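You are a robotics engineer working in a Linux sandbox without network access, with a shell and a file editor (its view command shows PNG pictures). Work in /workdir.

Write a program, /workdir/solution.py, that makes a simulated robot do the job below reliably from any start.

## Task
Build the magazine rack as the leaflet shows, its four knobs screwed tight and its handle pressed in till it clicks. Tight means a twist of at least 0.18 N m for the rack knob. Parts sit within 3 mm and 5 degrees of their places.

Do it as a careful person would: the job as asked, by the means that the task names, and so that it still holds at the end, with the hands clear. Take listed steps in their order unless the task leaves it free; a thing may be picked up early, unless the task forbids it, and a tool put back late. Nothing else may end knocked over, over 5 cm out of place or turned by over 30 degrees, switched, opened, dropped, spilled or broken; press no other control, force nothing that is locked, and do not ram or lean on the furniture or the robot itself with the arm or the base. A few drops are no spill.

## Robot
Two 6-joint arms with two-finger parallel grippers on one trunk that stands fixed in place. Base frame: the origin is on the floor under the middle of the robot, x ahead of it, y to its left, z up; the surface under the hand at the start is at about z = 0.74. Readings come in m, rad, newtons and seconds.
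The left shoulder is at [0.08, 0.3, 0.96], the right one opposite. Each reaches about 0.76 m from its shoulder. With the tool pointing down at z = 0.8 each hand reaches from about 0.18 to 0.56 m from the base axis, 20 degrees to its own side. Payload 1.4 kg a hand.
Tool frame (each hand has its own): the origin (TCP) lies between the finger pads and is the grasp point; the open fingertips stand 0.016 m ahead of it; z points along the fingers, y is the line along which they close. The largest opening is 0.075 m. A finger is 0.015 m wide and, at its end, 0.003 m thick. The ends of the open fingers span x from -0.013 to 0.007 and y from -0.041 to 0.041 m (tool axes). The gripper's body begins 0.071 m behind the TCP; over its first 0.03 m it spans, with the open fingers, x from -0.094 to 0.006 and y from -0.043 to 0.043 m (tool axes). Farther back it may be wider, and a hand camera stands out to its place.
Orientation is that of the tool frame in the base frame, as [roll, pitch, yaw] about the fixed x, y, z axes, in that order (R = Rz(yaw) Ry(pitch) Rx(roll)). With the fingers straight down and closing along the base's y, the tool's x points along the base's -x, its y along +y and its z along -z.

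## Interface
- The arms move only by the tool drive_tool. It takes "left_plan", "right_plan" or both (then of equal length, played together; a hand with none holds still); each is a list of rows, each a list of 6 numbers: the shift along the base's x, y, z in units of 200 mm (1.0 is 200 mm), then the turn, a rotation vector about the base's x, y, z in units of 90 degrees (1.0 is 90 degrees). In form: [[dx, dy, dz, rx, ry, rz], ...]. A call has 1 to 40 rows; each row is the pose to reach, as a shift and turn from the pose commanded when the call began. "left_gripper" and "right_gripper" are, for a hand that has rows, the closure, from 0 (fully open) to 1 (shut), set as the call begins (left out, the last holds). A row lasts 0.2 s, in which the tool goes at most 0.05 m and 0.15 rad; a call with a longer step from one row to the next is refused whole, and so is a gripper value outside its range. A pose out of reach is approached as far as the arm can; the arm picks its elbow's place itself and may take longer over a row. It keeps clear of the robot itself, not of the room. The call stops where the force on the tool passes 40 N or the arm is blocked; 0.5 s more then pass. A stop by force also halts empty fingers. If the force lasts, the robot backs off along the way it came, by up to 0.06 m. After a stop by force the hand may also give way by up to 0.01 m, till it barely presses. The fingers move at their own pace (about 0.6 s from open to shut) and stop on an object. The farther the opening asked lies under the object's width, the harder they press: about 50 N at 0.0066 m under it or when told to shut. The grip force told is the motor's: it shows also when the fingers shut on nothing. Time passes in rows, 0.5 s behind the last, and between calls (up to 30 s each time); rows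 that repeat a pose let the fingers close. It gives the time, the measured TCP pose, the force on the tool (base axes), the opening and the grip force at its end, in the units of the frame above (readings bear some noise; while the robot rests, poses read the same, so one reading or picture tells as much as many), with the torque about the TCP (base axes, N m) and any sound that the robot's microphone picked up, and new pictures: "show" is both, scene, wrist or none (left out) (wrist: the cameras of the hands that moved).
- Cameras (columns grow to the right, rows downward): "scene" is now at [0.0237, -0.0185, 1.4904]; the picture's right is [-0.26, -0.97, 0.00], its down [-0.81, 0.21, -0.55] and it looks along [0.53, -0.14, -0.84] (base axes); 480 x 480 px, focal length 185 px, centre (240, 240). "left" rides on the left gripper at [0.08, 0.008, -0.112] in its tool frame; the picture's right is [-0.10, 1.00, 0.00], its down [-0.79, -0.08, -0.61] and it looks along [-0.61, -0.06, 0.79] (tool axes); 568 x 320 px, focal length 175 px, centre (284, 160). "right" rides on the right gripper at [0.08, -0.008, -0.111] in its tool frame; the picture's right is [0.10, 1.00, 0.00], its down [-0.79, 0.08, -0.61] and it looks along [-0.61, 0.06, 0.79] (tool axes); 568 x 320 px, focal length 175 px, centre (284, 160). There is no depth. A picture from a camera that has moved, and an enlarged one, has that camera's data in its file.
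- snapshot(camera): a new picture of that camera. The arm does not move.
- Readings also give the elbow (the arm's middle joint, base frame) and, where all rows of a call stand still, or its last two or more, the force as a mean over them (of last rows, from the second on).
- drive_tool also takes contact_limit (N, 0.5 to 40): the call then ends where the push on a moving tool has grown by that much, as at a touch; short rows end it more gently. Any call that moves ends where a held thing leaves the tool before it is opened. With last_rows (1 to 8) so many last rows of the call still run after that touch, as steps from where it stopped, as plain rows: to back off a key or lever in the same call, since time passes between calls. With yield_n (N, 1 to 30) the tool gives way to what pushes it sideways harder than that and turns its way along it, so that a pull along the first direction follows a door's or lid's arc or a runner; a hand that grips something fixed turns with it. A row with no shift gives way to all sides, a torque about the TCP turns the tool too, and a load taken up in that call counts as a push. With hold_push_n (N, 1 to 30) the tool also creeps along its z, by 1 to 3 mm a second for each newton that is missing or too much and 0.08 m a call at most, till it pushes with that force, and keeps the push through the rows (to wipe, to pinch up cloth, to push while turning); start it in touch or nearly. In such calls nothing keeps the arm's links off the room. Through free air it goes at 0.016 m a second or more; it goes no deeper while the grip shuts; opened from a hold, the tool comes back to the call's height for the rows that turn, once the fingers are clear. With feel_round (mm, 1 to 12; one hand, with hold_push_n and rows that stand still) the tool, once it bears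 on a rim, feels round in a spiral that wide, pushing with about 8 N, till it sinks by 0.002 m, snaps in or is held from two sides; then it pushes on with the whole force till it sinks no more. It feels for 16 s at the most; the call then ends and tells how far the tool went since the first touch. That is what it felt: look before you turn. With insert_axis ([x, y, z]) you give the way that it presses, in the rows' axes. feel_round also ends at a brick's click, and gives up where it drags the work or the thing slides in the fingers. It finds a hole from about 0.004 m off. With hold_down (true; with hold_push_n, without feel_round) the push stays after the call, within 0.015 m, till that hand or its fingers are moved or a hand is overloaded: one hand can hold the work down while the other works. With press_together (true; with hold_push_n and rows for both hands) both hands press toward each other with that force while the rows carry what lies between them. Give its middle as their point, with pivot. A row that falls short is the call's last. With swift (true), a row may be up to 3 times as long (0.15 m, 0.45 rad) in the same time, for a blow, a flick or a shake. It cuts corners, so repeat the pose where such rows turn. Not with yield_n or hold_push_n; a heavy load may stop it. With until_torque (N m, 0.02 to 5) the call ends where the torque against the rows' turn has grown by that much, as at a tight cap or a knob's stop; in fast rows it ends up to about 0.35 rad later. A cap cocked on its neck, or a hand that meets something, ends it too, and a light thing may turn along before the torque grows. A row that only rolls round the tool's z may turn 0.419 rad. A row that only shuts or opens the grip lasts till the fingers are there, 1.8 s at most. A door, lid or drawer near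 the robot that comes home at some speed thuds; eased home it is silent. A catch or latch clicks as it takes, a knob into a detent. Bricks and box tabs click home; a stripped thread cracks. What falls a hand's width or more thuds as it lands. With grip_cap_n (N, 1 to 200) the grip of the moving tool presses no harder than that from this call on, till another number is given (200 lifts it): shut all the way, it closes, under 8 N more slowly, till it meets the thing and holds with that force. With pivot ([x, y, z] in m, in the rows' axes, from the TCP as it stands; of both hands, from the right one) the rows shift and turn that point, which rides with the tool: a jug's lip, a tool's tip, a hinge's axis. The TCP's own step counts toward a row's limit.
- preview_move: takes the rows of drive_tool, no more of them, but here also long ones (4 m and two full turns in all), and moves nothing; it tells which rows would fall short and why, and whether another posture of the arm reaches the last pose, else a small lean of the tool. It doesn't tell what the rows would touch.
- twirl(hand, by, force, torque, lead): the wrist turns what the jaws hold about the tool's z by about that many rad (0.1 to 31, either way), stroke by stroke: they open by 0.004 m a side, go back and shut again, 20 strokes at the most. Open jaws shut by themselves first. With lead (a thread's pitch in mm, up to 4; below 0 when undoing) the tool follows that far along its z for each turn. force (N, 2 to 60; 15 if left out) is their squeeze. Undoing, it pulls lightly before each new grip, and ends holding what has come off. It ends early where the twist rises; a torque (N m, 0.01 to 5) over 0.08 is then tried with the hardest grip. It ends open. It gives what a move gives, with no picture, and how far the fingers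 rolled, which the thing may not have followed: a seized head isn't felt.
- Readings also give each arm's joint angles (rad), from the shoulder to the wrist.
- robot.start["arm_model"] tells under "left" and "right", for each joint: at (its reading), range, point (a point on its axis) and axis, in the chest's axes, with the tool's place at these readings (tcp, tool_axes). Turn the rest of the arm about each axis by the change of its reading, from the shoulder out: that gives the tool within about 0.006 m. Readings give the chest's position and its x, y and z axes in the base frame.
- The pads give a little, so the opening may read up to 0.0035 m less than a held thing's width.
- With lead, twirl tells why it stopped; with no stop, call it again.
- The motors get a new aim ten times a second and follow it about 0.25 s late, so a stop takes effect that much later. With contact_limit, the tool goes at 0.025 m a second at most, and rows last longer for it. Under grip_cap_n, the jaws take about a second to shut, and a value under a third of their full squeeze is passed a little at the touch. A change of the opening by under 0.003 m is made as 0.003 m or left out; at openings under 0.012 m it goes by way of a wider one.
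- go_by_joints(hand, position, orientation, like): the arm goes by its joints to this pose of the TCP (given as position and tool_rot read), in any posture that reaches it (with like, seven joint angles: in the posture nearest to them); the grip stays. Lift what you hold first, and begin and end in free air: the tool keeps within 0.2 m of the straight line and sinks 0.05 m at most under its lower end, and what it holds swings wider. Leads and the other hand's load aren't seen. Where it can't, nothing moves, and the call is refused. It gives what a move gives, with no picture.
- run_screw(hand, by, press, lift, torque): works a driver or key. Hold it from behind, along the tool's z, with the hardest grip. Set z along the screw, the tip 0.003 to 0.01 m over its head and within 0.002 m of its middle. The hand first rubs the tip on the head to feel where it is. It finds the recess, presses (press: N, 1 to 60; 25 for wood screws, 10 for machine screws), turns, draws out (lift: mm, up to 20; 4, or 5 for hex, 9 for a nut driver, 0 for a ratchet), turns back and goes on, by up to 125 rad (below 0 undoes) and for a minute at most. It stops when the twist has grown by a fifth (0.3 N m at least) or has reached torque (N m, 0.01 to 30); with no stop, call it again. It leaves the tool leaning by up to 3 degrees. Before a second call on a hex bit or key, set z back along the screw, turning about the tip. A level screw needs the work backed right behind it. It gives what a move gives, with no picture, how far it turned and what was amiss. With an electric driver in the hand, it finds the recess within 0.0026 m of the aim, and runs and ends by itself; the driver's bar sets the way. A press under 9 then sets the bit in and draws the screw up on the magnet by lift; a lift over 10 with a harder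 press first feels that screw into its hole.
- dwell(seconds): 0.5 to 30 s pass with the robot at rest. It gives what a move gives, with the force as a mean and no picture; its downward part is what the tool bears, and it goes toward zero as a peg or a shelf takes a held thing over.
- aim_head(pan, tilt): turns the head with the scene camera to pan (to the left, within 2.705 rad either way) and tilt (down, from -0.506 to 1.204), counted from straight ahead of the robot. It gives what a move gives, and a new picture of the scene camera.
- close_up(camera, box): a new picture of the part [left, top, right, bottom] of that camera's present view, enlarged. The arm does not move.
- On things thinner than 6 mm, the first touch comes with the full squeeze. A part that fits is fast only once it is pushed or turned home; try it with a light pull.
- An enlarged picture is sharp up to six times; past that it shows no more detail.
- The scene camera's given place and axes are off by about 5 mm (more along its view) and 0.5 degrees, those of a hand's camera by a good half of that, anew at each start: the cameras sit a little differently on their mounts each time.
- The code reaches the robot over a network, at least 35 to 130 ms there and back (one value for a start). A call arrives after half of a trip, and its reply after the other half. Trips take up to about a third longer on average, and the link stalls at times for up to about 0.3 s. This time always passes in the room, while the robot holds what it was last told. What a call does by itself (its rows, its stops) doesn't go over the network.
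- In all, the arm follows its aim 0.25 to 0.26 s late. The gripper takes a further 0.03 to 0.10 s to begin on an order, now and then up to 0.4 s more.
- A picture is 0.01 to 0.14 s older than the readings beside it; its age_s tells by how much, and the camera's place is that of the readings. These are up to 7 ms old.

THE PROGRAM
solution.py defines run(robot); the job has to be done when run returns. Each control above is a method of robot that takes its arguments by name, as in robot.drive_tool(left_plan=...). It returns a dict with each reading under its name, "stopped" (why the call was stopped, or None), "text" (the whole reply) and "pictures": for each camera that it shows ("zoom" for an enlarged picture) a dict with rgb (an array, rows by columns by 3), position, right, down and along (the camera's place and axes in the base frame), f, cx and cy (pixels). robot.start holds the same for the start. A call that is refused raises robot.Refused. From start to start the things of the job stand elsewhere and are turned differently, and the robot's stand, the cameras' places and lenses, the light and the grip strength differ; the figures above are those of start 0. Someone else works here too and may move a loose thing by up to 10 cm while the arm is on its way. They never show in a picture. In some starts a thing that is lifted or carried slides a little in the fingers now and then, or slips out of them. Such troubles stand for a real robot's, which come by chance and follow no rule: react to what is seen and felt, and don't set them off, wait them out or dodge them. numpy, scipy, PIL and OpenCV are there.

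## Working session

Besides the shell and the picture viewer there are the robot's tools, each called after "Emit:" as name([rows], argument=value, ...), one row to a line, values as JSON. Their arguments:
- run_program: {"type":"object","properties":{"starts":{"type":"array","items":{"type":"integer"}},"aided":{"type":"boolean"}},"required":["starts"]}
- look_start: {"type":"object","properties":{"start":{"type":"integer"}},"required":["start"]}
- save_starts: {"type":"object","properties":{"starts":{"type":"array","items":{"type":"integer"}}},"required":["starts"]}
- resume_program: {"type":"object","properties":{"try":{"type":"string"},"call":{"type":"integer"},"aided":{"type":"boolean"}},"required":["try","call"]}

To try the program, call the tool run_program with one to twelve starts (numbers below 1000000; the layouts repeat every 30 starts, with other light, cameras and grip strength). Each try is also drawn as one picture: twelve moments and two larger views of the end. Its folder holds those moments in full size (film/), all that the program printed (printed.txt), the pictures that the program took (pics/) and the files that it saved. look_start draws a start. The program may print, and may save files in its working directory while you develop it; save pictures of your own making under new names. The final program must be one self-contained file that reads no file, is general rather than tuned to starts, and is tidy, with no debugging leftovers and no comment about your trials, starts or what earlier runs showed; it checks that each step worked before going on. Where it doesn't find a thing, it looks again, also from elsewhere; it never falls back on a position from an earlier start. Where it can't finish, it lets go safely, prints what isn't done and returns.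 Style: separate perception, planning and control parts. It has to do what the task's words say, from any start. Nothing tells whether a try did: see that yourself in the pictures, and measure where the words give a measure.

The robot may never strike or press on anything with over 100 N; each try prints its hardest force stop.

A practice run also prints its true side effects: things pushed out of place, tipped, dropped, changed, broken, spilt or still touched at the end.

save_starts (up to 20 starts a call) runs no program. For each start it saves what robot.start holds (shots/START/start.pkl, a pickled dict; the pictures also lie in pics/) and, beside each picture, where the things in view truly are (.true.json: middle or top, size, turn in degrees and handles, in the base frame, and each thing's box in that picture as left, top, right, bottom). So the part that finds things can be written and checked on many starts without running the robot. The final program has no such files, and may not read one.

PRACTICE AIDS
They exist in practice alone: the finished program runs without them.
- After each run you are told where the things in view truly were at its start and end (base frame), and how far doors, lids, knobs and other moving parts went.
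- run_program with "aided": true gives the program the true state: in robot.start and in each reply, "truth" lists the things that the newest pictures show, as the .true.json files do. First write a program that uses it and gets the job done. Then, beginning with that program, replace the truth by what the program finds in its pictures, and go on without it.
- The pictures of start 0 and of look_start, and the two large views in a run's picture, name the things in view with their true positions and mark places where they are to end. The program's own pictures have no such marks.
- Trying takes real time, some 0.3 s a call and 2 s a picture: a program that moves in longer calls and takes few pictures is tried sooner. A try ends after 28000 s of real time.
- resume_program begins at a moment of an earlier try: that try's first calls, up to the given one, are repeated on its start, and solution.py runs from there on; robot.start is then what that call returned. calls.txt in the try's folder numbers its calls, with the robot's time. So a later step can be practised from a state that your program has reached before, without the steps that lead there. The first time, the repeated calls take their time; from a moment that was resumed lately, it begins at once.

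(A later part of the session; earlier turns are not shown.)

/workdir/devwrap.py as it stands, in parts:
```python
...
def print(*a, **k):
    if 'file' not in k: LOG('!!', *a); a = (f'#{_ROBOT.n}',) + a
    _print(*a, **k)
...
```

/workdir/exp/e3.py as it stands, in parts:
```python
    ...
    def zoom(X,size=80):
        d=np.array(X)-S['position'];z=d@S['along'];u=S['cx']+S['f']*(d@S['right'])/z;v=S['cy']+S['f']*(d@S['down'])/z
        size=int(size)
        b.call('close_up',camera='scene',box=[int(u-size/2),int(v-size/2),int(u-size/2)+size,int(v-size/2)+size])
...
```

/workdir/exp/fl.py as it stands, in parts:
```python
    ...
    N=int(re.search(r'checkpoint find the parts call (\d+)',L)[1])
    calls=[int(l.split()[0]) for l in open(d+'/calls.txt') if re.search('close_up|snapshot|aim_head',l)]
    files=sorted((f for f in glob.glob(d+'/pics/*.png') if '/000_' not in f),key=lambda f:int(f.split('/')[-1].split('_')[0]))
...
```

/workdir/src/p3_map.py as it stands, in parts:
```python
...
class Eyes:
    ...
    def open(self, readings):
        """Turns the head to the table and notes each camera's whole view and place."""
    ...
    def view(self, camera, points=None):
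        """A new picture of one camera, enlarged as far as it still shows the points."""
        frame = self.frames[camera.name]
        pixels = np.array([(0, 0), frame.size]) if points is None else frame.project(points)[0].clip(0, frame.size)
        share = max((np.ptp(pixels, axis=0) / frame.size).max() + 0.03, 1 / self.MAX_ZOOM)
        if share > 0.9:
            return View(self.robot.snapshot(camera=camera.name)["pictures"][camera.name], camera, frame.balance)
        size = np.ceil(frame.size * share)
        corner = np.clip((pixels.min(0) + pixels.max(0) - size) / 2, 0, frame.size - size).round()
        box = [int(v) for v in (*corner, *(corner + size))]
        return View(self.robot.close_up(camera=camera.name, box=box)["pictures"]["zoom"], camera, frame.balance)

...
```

View /workdir/pics/m.png

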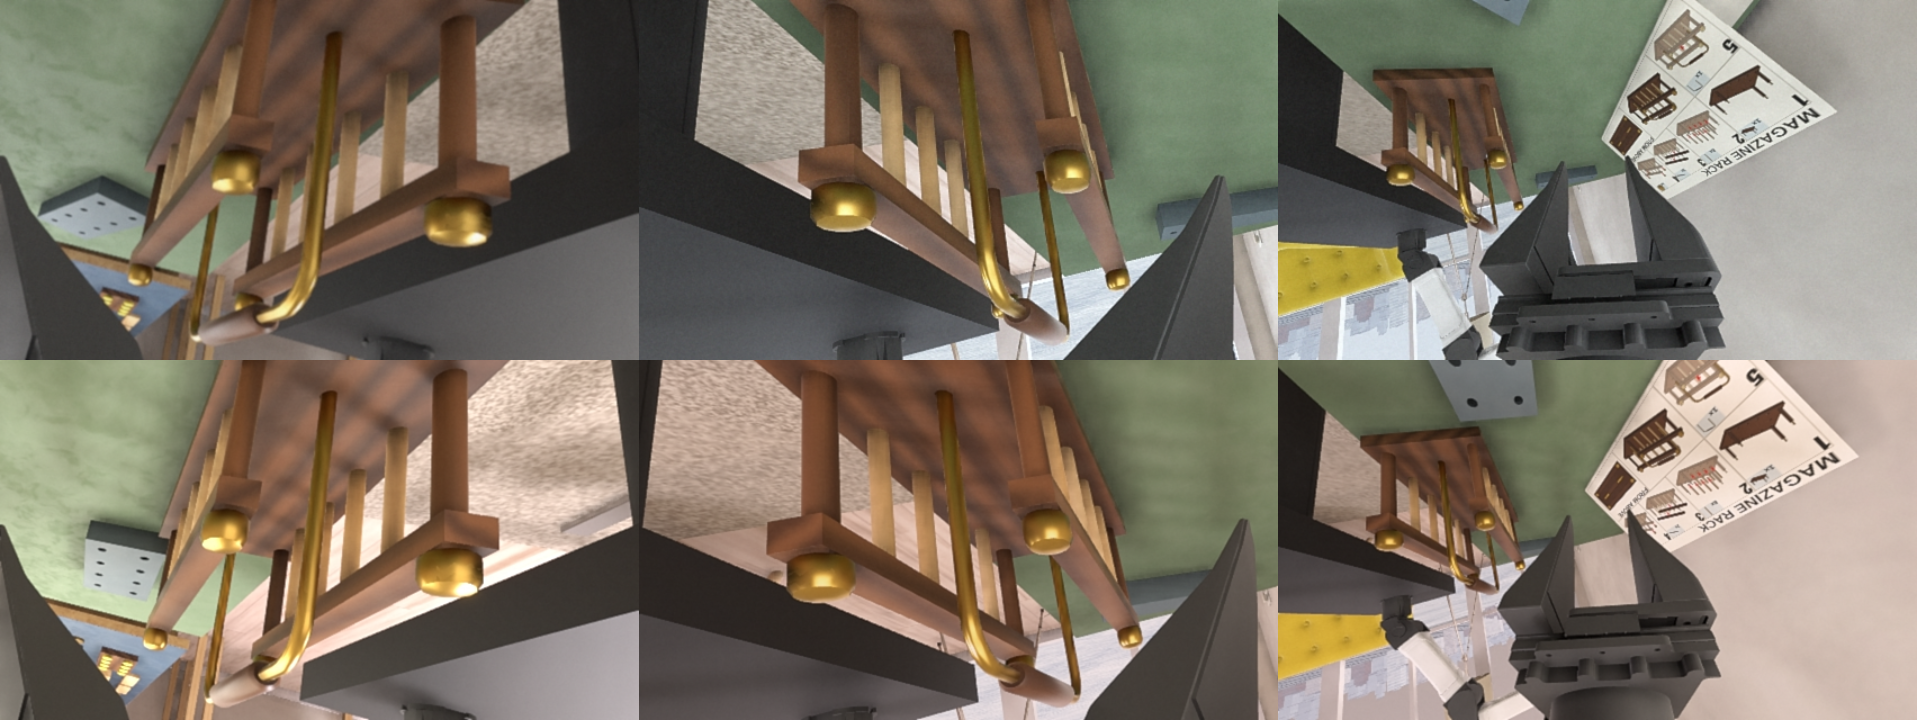

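```bash
cd /workdir && ./py - <<'E'
import cv2,glob,os,numpy as np
r='runs/040_start253'
L=[l.split() for l in open(r+'/calls.txt')]
fs=sorted(glob.glob(r+'/pics/*zoom.png'),key=lambda f:int(os.path.basename(f).split('_')[0]))
cs=[i for i,l in enumerate(L) if l[3]=='close_up']
print(len(fs),len(cs))
m=dict(zip(cs[::-1],fs[::-1]))
trip=[i for i in cs if i+1 in m and i+2 in m and i-1 not in m and 740<i<910]
print(trip)
pick=[trip[k] for k in (1,2,4,-2,-1)]
rows=[]
for i in pick:
    ims=[cv2.imread(m[i+k]) for k in range(3)]
    row=np.hstack([cv2.resize(a,(int(a.shape[1]*250/a.shape[0]),250)) for a in ims]); cv2.putText(row,str(i),(5,20),0,.7,(255,255,255),2); rows.append(row)
cv2.imwrite('pics/m.png',np.vstack(rows))
E
grep -n "def sight" -A32 src/p3_map.py
```

```text
357 357
[746, 752, 757, 763, 770, 775, 780, 786, 791, 797, 802, 807, 814, 820, 826, 831, 837, 844, 849, 854, 861, 866, 882, 888, 893, 899, 904]
375:    def sight(self, hand, seat, looseness=1.0):
376-        """Measures a hand's load and its seat on the base, from the head and from both hands."""
377-        load, base = hand.load, self.world.base
378-        length, width, height = load.shape.size
379-        lowest = TABLE_Z + (0.03 if load.shape is RAIL else RAIL_TOP if load.shape is KNOB else 0)
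380-        flat = footprint(seat, (length, width, 0), np.array([0.02, 0.02, 0]))[:, :2]
381-        points = np.array([(x, y, z) for x, y in flat for z in (lowest, self.extent(load)[:, 2].max())])
382-        cameras = [self.scene, self.world.partner(hand).camera] + [hand.camera] * (length == width)
383-        between_pads = freedom((1.5 * MM, 0.5 * MM, 1.5 * MM), (0.5 * DEG, 2 * DEG, 0.5 * DEG))
384-        for scale in (looseness, 4, 10):
385-            slip = carried_over(scale * between_pads, load.local)
386-            if load.shape is KNOB:
387-                slip = sliding(load, scale * 1.2 * MM, 0)
388-            fit = self.look(hand, {base: sliding(base, scale * 0.7 * MM, scale * 0.2 * DEG), load: slip},
389-                            [(camera, points) for camera in cameras])
390-            if fit.confirms(load, 0.45 if scale == looseness else 0.3):
391-                return
392-        raise Trouble(f"the {load.name} does not lie in the fingers as it should")
393-
394-    def verify(self, hand, parts):
395-        """Checks, from the head and from both hands, that parts sit on the base where they were put."""
396-        base, points = self.world.base, np.vstack([self.extent(part) for part in parts])
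397-        cameras = [self.scene, self.world.partner(hand).camera] + [hand.camera] * (len(parts) > 1)
398-        freedoms = {base: sliding(base, MM, 0.3 * DEG)}
399-        freedoms.update({part: freedom((0.5 * MM, 0.5 * MM, 3 * MM), (DEG, DEG, 0)) for part in parts})
400-        fit = self.look(hand, freedoms, [(camera, points) for camera in cameras])
401-        astray = [part for part in parts if norm(fit.result(part)[0][:3]) > 3 * MM or fit.misses([part])]
402-        LOG('   verify', *[f'{part.name} {fit.result(part)[0][2] * 1000:.1f} {fit.counts([part])}' for part in parts])
403-        for part in set(parts) - set(astray):
404-            part.local = fit.origins[part]
405-        if astray:
406-            raise Trouble(f"a {astray[0].name} is not seen to sit in its place")
407-
```

View /workdir/pics/m.png

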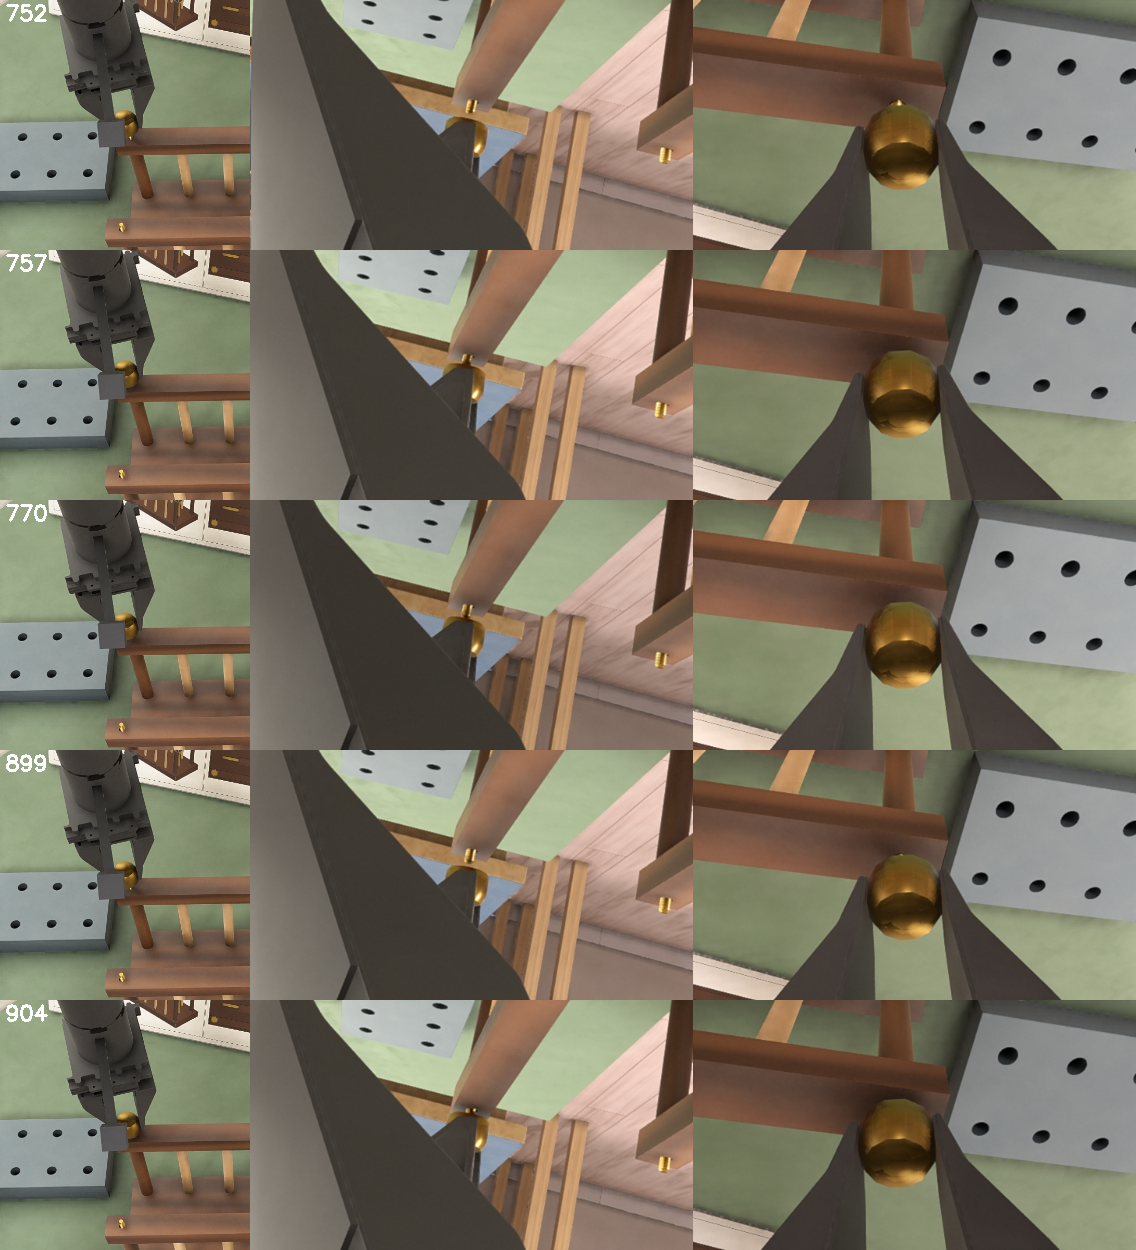

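Emit:
run_program(starts=[261,263,264,267,268,269], aided=false)

```text
start 261: the program ran to its end; ended at 1172 s after 850 calls; force stops 0; side effects: none; picture: runs/041_start261/film.png
truly, at the start (base frame, m): magazine rack base middle [0.497, -0.031, 0.823], turned -131.0 degrees; spindle middle [0.467, 0.338, 0.817], turned -64.0 degrees; spindle middle [0.489, 0.294, 0.817], turned -64.0 degrees; spindle middle [0.51, 0.251, 0.817], turned -64.0 degrees; spindle middle [0.531, 0.208, 0.817], turned -64.0 degrees; spindle middle [0.521, 0.364, 0.817], turned -64.0 degrees; spindle middle [0.542, 0.321, 0.817], turned -64.0 degrees; spindle middle [0.564, 0.278, 0.817], turned -64.0 degrees; spindle middle [0.585, 0.235, 0.817], turned -64.0 degrees; rack rail middle [0.433, -0.247, 0.75], turned 1.0 degrees; rack rail middle [0.453, -0.341, 0.75], turned -16.0 degrees; rack knob middle [0.34, 0.217, 0.751], turned 99.0 degrees; rack knob middle [0.283, 0.3, 0.751], turned 29.0 degrees; rack knob middle [0.286, -0.099, 0.751], turned 3.0 degrees; rack knob middle [0.278, -0.169, 0.751], turned 36.0 degrees; rack handle middle [0.529, -0.458, 0.861], turned 3.0 degrees
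truly, at the end (base frame, m): magazine rack base middle [0.337, -0.003, 0.823], turned -91.0 degrees; spindle middle [0.395, 0.077, 0.818], turned -166.0 degrees; spindle middle [0.395, 0.023, 0.818], turned -46.0 degrees; spindle middle [0.395, -0.031, 0.818], turned -45.0 degrees; spindle middle [0.394, -0.085, 0.818], turned -105.0 degrees; spindle middle [0.279, -0.03, 0.818], turned -91.0 degrees; spindle middle [0.278, -0.084, 0.818], turned -166.0 degrees; spindle middle [0.279, 0.024, 0.818], turned -75.0 degrees; spindle middle [0.28, 0.078, 0.818], turned -136.0 degrees; rack rail middle [0.395, -0.004, 0.887], turned 89.0 degrees; rack rail middle [0.279, -0.003, 0.887], turned 89.0 degrees; rack knob middle [0.396, 0.131, 0.908], turned 170.0 degrees; rack knob middle [0.28, 0.132, 0.908], turned -22.0 degrees; rack knob middle [0.393, -0.139, 0.908], turned 8.0 degrees; rack knob middle [0.277, -0.138, 0.908], turned 14.0 degrees; rack handle middle [0.337, -0.003, 0.864], turned 89.0 degrees

start 263: the program ran to its end; ended at 1312 s after 1000 calls; force stops 0; side effects: none; picture: runs/041_start263/film.png
truly, at the start (base frame, m): magazine rack base middle [0.425, 0.042, 0.823], turned -80.0 degrees; spindle middle [0.48, 0.413, 0.817], turned -93.0 degrees; spindle middle [0.477, 0.366, 0.817], turned -93.0 degrees; spindle middle [0.474, 0.318, 0.817], turned -93.0 degrees; spindle middle [0.471, 0.27, 0.817], turned -93.0 degrees; spindle middle [0.54, 0.41, 0.817], turned -93.0 degrees; spindle middle [0.537, 0.362, 0.817], turned -93.0 degrees; spindle middle [0.534, 0.314, 0.817], turned -93.0 degrees; spindle middle [0.531, 0.266, 0.817], turned -93.0 degrees; rack rail middle [0.4, -0.154, 0.75], turned 0.0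 degrees; rack rail middle [0.428, -0.274, 0.75], turned 4.0 degrees; rack knob middle [0.229, 0.317, 0.751], turned 58.0 degrees; rack knob middle [0.279, 0.014, 0.751], turned -104.0 degrees; rack knob middle [0.25, 0.077, 0.751], turned -131.0 degrees; rack knob middle [0.256, -0.063, 0.751], turned 71.0 degrees; rack handle middle [0.471, -0.349, 0.861], turned 2.0 degrees
truly, at the end (base frame, m): magazine rack base middle [0.337, 0.049, 0.823], turned -91.0 degrees; spindle middle [0.278, -0.031, 0.818], turned 179.0 degrees; spindle middle [0.395, 0.13, 0.818], turned -121.0 degrees; spindle middle [0.394, 0.021, 0.818], turned -46.0 degrees; spindle middle [0.394, -0.032, 0.818], turned -106.0 degrees; spindle middle [0.28, 0.131, 0.818], turned 164.0 degrees; spindle middle [0.279, 0.077, 0.818], turned -121.0 degrees; spindle middle [0.279, 0.023, 0.818], turned -105.0 degrees; spindle middle [0.395, 0.076, 0.818], turned -46.0 degrees; rack rail middle [0.395, 0.048, 0.887], turned 89.0 degrees; rack rail middle [0.279, 0.05, 0.887], turned 89.0 degrees; rack knob middle [0.28, 0.185, 0.908], turned 20.0 degrees; rack knob middle [0.277, -0.085, 0.908], turned -112.0 degrees; rack knob middle [0.396, 0.184, 0.908], turned -78.0 degrees; rack knob middle [0.393, -0.086, 0.908], turned 34.0 degrees; rack handle middle [0.337, 0.049, 0.864], turned 89.0 degrees

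start 264: the program ran to its end; ended at 1179 s after 885 calls; force stops 0; side effects: none; picture: runs/041_start264/film.png
truly, at the start (base frame, m): magazine rack base middle [0.472, -0.042, 0.823], turned -69.0 degrees; spindle middle [0.32, 0.362, 0.817], turned -89.0 degrees; spindle middle [0.321, 0.314, 0.817], turned -89.0 degrees; spindle middle [0.322, 0.266, 0.817], turned -89.0 degrees; spindle middle [0.323, 0.218, 0.817], turned -89.0 degrees; spindle middle [0.38, 0.363, 0.817], turned -89.0 degrees; spindle middle [0.381, 0.315, 0.817], turned -89.0 degrees; spindle middle [0.382, 0.267, 0.817], turned -89.0 degrees; spindle middle [0.383, 0.219, 0.817], turned -89.0 degrees; rack rail middle [0.452, -0.255, 0.75], turned 178.0 degrees; rack rail middle [0.43, -0.322, 0.75], turned 4.0 degrees; rack knob middle [0.536, 0.179, 0.751], turned 6.0 degrees; rack knob middle [0.31, -0.177, 0.751], turned -102.0 degrees; rack knob middle [0.295, 0.015, 0.751], turned -75.0 degrees; rack knob middle [0.235, -0.277, 0.751], turned 46.0 degrees; rack handle middle [0.402, -0.46, 0.861], turned 23.0 degrees
truly, at the end (base frame, m): magazine rack base middle [0.34, -0.008, 0.823], turned -89.0 degrees; spindle middle [0.283, -0.036, 0.818], turned -104.0 degrees; spindle middle [0.283, -0.089, 0.818], turned -119.0 degrees; spindle middle [0.397, 0.074, 0.818], turned -119.0 degrees; spindle middle [0.399, -0.088, 0.818], turned -105.0 degrees; spindle middle [0.281, 0.073, 0.818], turned 166.0 degrees; spindle middle [0.282, 0.019, 0.818], turned -44.0 degrees; spindle middle [0.398, 0.02, 0.818], turned -59.0 degrees; spindle middle [0.398, -0.034, 0.818], turned -44.0 degrees; rack rail middle [0.398, -0.007, 0.887], turned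 -89.0 degrees; rack rail middle [0.283, -0.008, 0.887], turned 91.0 degrees; rack knob middle [0.397, 0.128, 0.908], turned -54.0 degrees; rack knob middle [0.4, -0.142, 0.908], turned -80.0 degrees; rack knob middle [0.281, 0.127, 0.908], turned -36.0 degrees; rack knob middle [0.284, -0.143, 0.908], turned 40.0 degrees; rack handle middle [0.34, -0.008, 0.864], turned 91.0 degrees

start 267: the program ran to its end; ended at 1238 s after 936 calls; force stops 0; side effects: none; picture: runs/041_start267/film.png
truly, at the start (base frame, m): magazine rack base middle [0.555, 0.084, 0.823], turned -81.0 degrees; spindle middle [0.461, 0.521, 0.817], turned -96.0 degrees; spindle middle [0.456, 0.473, 0.817], turned -96.0 degrees; spindle middle [0.451, 0.425, 0.817], turned -96.0 degrees; spindle middle [0.446, 0.378, 0.817], turned -96.0 degrees; spindle middle [0.521, 0.515, 0.817], turned -96.0 degrees; spindle middle [0.516, 0.467, 0.817], turned -96.0 degrees; spindle middle [0.511, 0.419, 0.817], turned -96.0 degrees; spindle middle [0.506, 0.371, 0.817], turned -96.0 degrees; rack rail middle [0.515, -0.123, 0.75], turned 4.0 degrees; rack rail middle [0.511, -0.176, 0.75], turned 0.0 degrees; rack knob middle [0.348, 0.385, 0.751], turned -137.0 degrees; rack knob middle [0.331, 0.304, 0.751], turned -117.0 degrees; rack knob middle [0.369, 0.231, 0.751], turned 146.0 degrees; rack knob middle [0.385, 0.177, 0.751], turned -112.0 degrees; rack handle middle [0.508, -0.299, 0.861], turned -18.0 degrees
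truly, at the end (base frame, m): magazine rack base middle [0.376, 0.07, 0.823], turned -88.0 degrees; spindle middle [0.321, -0.013, 0.818], turned 122.0 degrees; spindle middle [0.319, 0.041, 0.818], turned -118.0 degrees; spindle middle [0.433, 0.099, 0.818], turned -103.0 degrees; spindle middle [0.436, -0.009, 0.818], turned -103.0 degrees; spindle middle [0.315, 0.149, 0.818], turned 167.0 degrees; spindle middle [0.317, 0.095, 0.818], turned 167.0 degrees; spindle middle [0.431, 0.153, 0.818], turned 167.0 degrees; spindle middle [0.435, 0.045, 0.818], turned -118.0 degrees; rack rail middle [0.433, 0.073, 0.887], turned 92.0 degrees; rack rail middle [0.318, 0.068, 0.887], turned 92.0 degrees; rack knob middle [0.429, 0.207, 0.908], turned -147.0 degrees; rack knob middle [0.322, -0.067, 0.908], turned -136.0 degrees; rack knob middle [0.313, 0.203, 0.908], turned -85.0 degrees; rack knob middle [0.438, -0.063, 0.908], turned -73.0 degrees; rack handle middle [0.376, 0.07, 0.864], turned 92.0 degrees

start 268: the program ran to its end; ended at 1228 s after 943 calls; force stops 0; side effects: none; picture: runs/041_start268/film.png
truly, at the start (base frame, m): magazine rack base middle [0.534, -0.082, 0.823], turned -79.0 degrees; spindle middle [0.412, 0.307, 0.817], turned -80.0 degrees; spindle middle [0.42, 0.259, 0.817], turned -80.0 degrees; spindle middle [0.428, 0.212, 0.817], turned -80.0 degrees; spindle middle [0.436, 0.165, 0.817], turned -80.0 degrees; spindle middle [0.471, 0.317, 0.817], turned -80.0 degrees; spindle middle [0.479, 0.27, 0.817], turned -80.0 degrees; spindle middle [0.487, 0.222, 0.817], turned -80.0 degrees; spindle middle [0.496, 0.175, 0.817], turned -80.0 degrees; rack rail middle [0.538, -0.312, 0.75], turned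 7.0 degrees; rack rail middle [0.453, -0.383, 0.75], turned 1.0 degrees; rack knob middle [0.328, 0.164, 0.751], turned -84.0 degrees; rack knob middle [0.352, 0.055, 0.751], turned -124.0 degrees; rack knob middle [0.375, -0.029, 0.751], turned -108.0 degrees; rack knob middle [0.368, -0.238, 0.751], turned -171.0 degrees; rack handle middle [0.541, -0.485, 0.861], turned 10.0 degrees
truly, at the end (base frame, m): magazine rack base middle [0.375, -0.049, 0.823], turned -90.0 degrees; spindle middle [0.318, -0.076, 0.818], turned -104.0 degrees; spindle middle [0.318, -0.13, 0.818], turned -104.0 degrees; spindle middle [0.433, -0.022, 0.818], turned -45.0 degrees; spindle middle [0.434, -0.13, 0.818], turned -149.0 degrees; spindle middle [0.317, 0.031, 0.818], turned -180.0 degrees; spindle middle [0.317, -0.023, 0.818], turned -45.0 degrees; spindle middle [0.433, 0.032, 0.818], turned -120.0 degrees; spindle middle [0.434, -0.076, 0.818], turned -75.0 degrees; rack rail middle [0.433, -0.049, 0.887], turned 90.0 degrees; rack rail middle [0.318, -0.049, 0.887], turned 90.0 degrees; rack knob middle [0.432, 0.086, 0.908], turned -124.0 degrees; rack knob middle [0.316, 0.085, 0.908], turned -69.0 degrees; rack knob middle [0.318, -0.185, 0.908], turned 22.0 degrees; rack knob middle [0.434, -0.184, 0.908], turned 170.0 degrees; rack handle middle [0.375, -0.049, 0.864], turned 90.0 degrees

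start 269: the program ran to its end; ended at 1296 s after 941 calls; force stops 0; side effects: none; picture: runs/041_start269/film.png
truly, at the start (base frame, m): magazine rack base middle [0.501, -0.114, 0.823], turned -93.0 degrees; spindle middle [0.454, 0.273, 0.817], turned -59.0 degrees; spindle middle [0.479, 0.232, 0.817], turned -59.0 degrees; spindle middle [0.504, 0.191, 0.817], turned -59.0 degrees; spindle middle [0.529, 0.15, 0.817], turned -59.0 degrees; spindle middle [0.506, 0.304, 0.817], turned -59.0 degrees; spindle middle [0.531, 0.263, 0.817], turned -59.0 degrees; spindle middle [0.555, 0.222, 0.817], turned -59.0 degrees; spindle middle [0.58, 0.181, 0.817], turned -59.0 degrees; rack rail middle [0.456, -0.303, 0.75], turned -1.0 degrees; rack rail middle [0.467, -0.411, 0.75], turned 180.0 degrees; rack knob middle [0.359, 0.202, 0.751], turned 79.0 degrees; rack knob middle [0.289, 0.055, 0.751], turned -38.0 degrees; rack knob middle [0.362, -0.206, 0.751], turned 94.0 degrees; rack knob middle [0.271, -0.075, 0.751], turned -25.0 degrees; rack handle middle [0.444, -0.477, 0.861], turned 1.0 degrees
truly, at the end (base frame, m): magazine rack base middle [0.338, -0.01, 0.823], turned -91.0 degrees; spindle middle [0.397, 0.07, 0.818], turned -166.0 degrees; spindle middle [0.396, 0.016, 0.818], turned -46.0 degrees; spindle middle [0.395, -0.038, 0.818], turned -46.0 degrees; spindle middle [0.394, -0.092, 0.818], turned -106.0 degrees; spindle middle [0.278, -0.09, 0.818], turned 134.0 degrees; spindle middle [0.28, 0.018, 0.818], turned -76.0 degrees; spindle middle [0.279, -0.036, 0.818], turned -76.0 degrees; spindle middle [0.281, 0.072, 0.818], turned -122.0 degrees; rack rail middle [0.396, -0.011, 0.887], turned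 89.0 degrees; rack rail middle [0.28, -0.01, 0.887], turned -91.0 degrees; rack knob middle [0.282, 0.126, 0.908], turned -4.0 degrees; rack knob middle [0.398, 0.124, 0.908], turned 61.0 degrees; rack knob middle [0.278, -0.144, 0.908], turned 102.0 degrees; rack knob middle [0.394, -0.146, 0.908], turned -76.0 degrees; rack handle middle [0.338, -0.01, 0.864], turned 89.0 degrees
```

```bash
cd /workdir && cmp solution.py runs/041_start269/solution.py && cmp solution.py runs/039_start200/solution.py && echo "final file = tested file"; grep -H -E "Trouble|Not done" runs/0{39,40,41}_start*/printed.txt | sed 's#runs/##; s#/printed.txt##'
```

```text
final file = tested file
039_start200:Trouble while trying to set a rail: the rail is no longer where it was.
039_start202:Trouble while trying to place the base: the knob slipped out of the fingers.
039_start202:Trouble while trying to place the base: the knob slipped out of the fingers.
039_start222:Trouble while trying to place the base: the knob slipped out of the fingers.
039_start222:Trouble while trying to turn a knob up: the knob slipped out of the fingers.
039_start228:Trouble while trying to place the base: the knob slipped out of the fingers.
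039_start228:Trouble while trying to set a rail: the rail is no longer where it was.
039_start235:Trouble while trying to place the base: the knob slipped out of the fingers.
040_start240:Trouble while trying to place the base: the knob is no longer where it was.
040_start246:Trouble while trying to place the base: the knob slipped out of the fingers.
040_start248:Trouble while trying to screw a knob tight: the knob is no longer where it was.
040_start253:Trouble while trying to set a rail: the rail is no longer where it was.
040_start253:Trouble while trying to screw a knob tight: the knob does not go in.
040_start254:Trouble while trying to place the base: the knob is no longer where it was.
040_start254:Trouble while trying to place the base: the left hand's camera does not show what it should.
```

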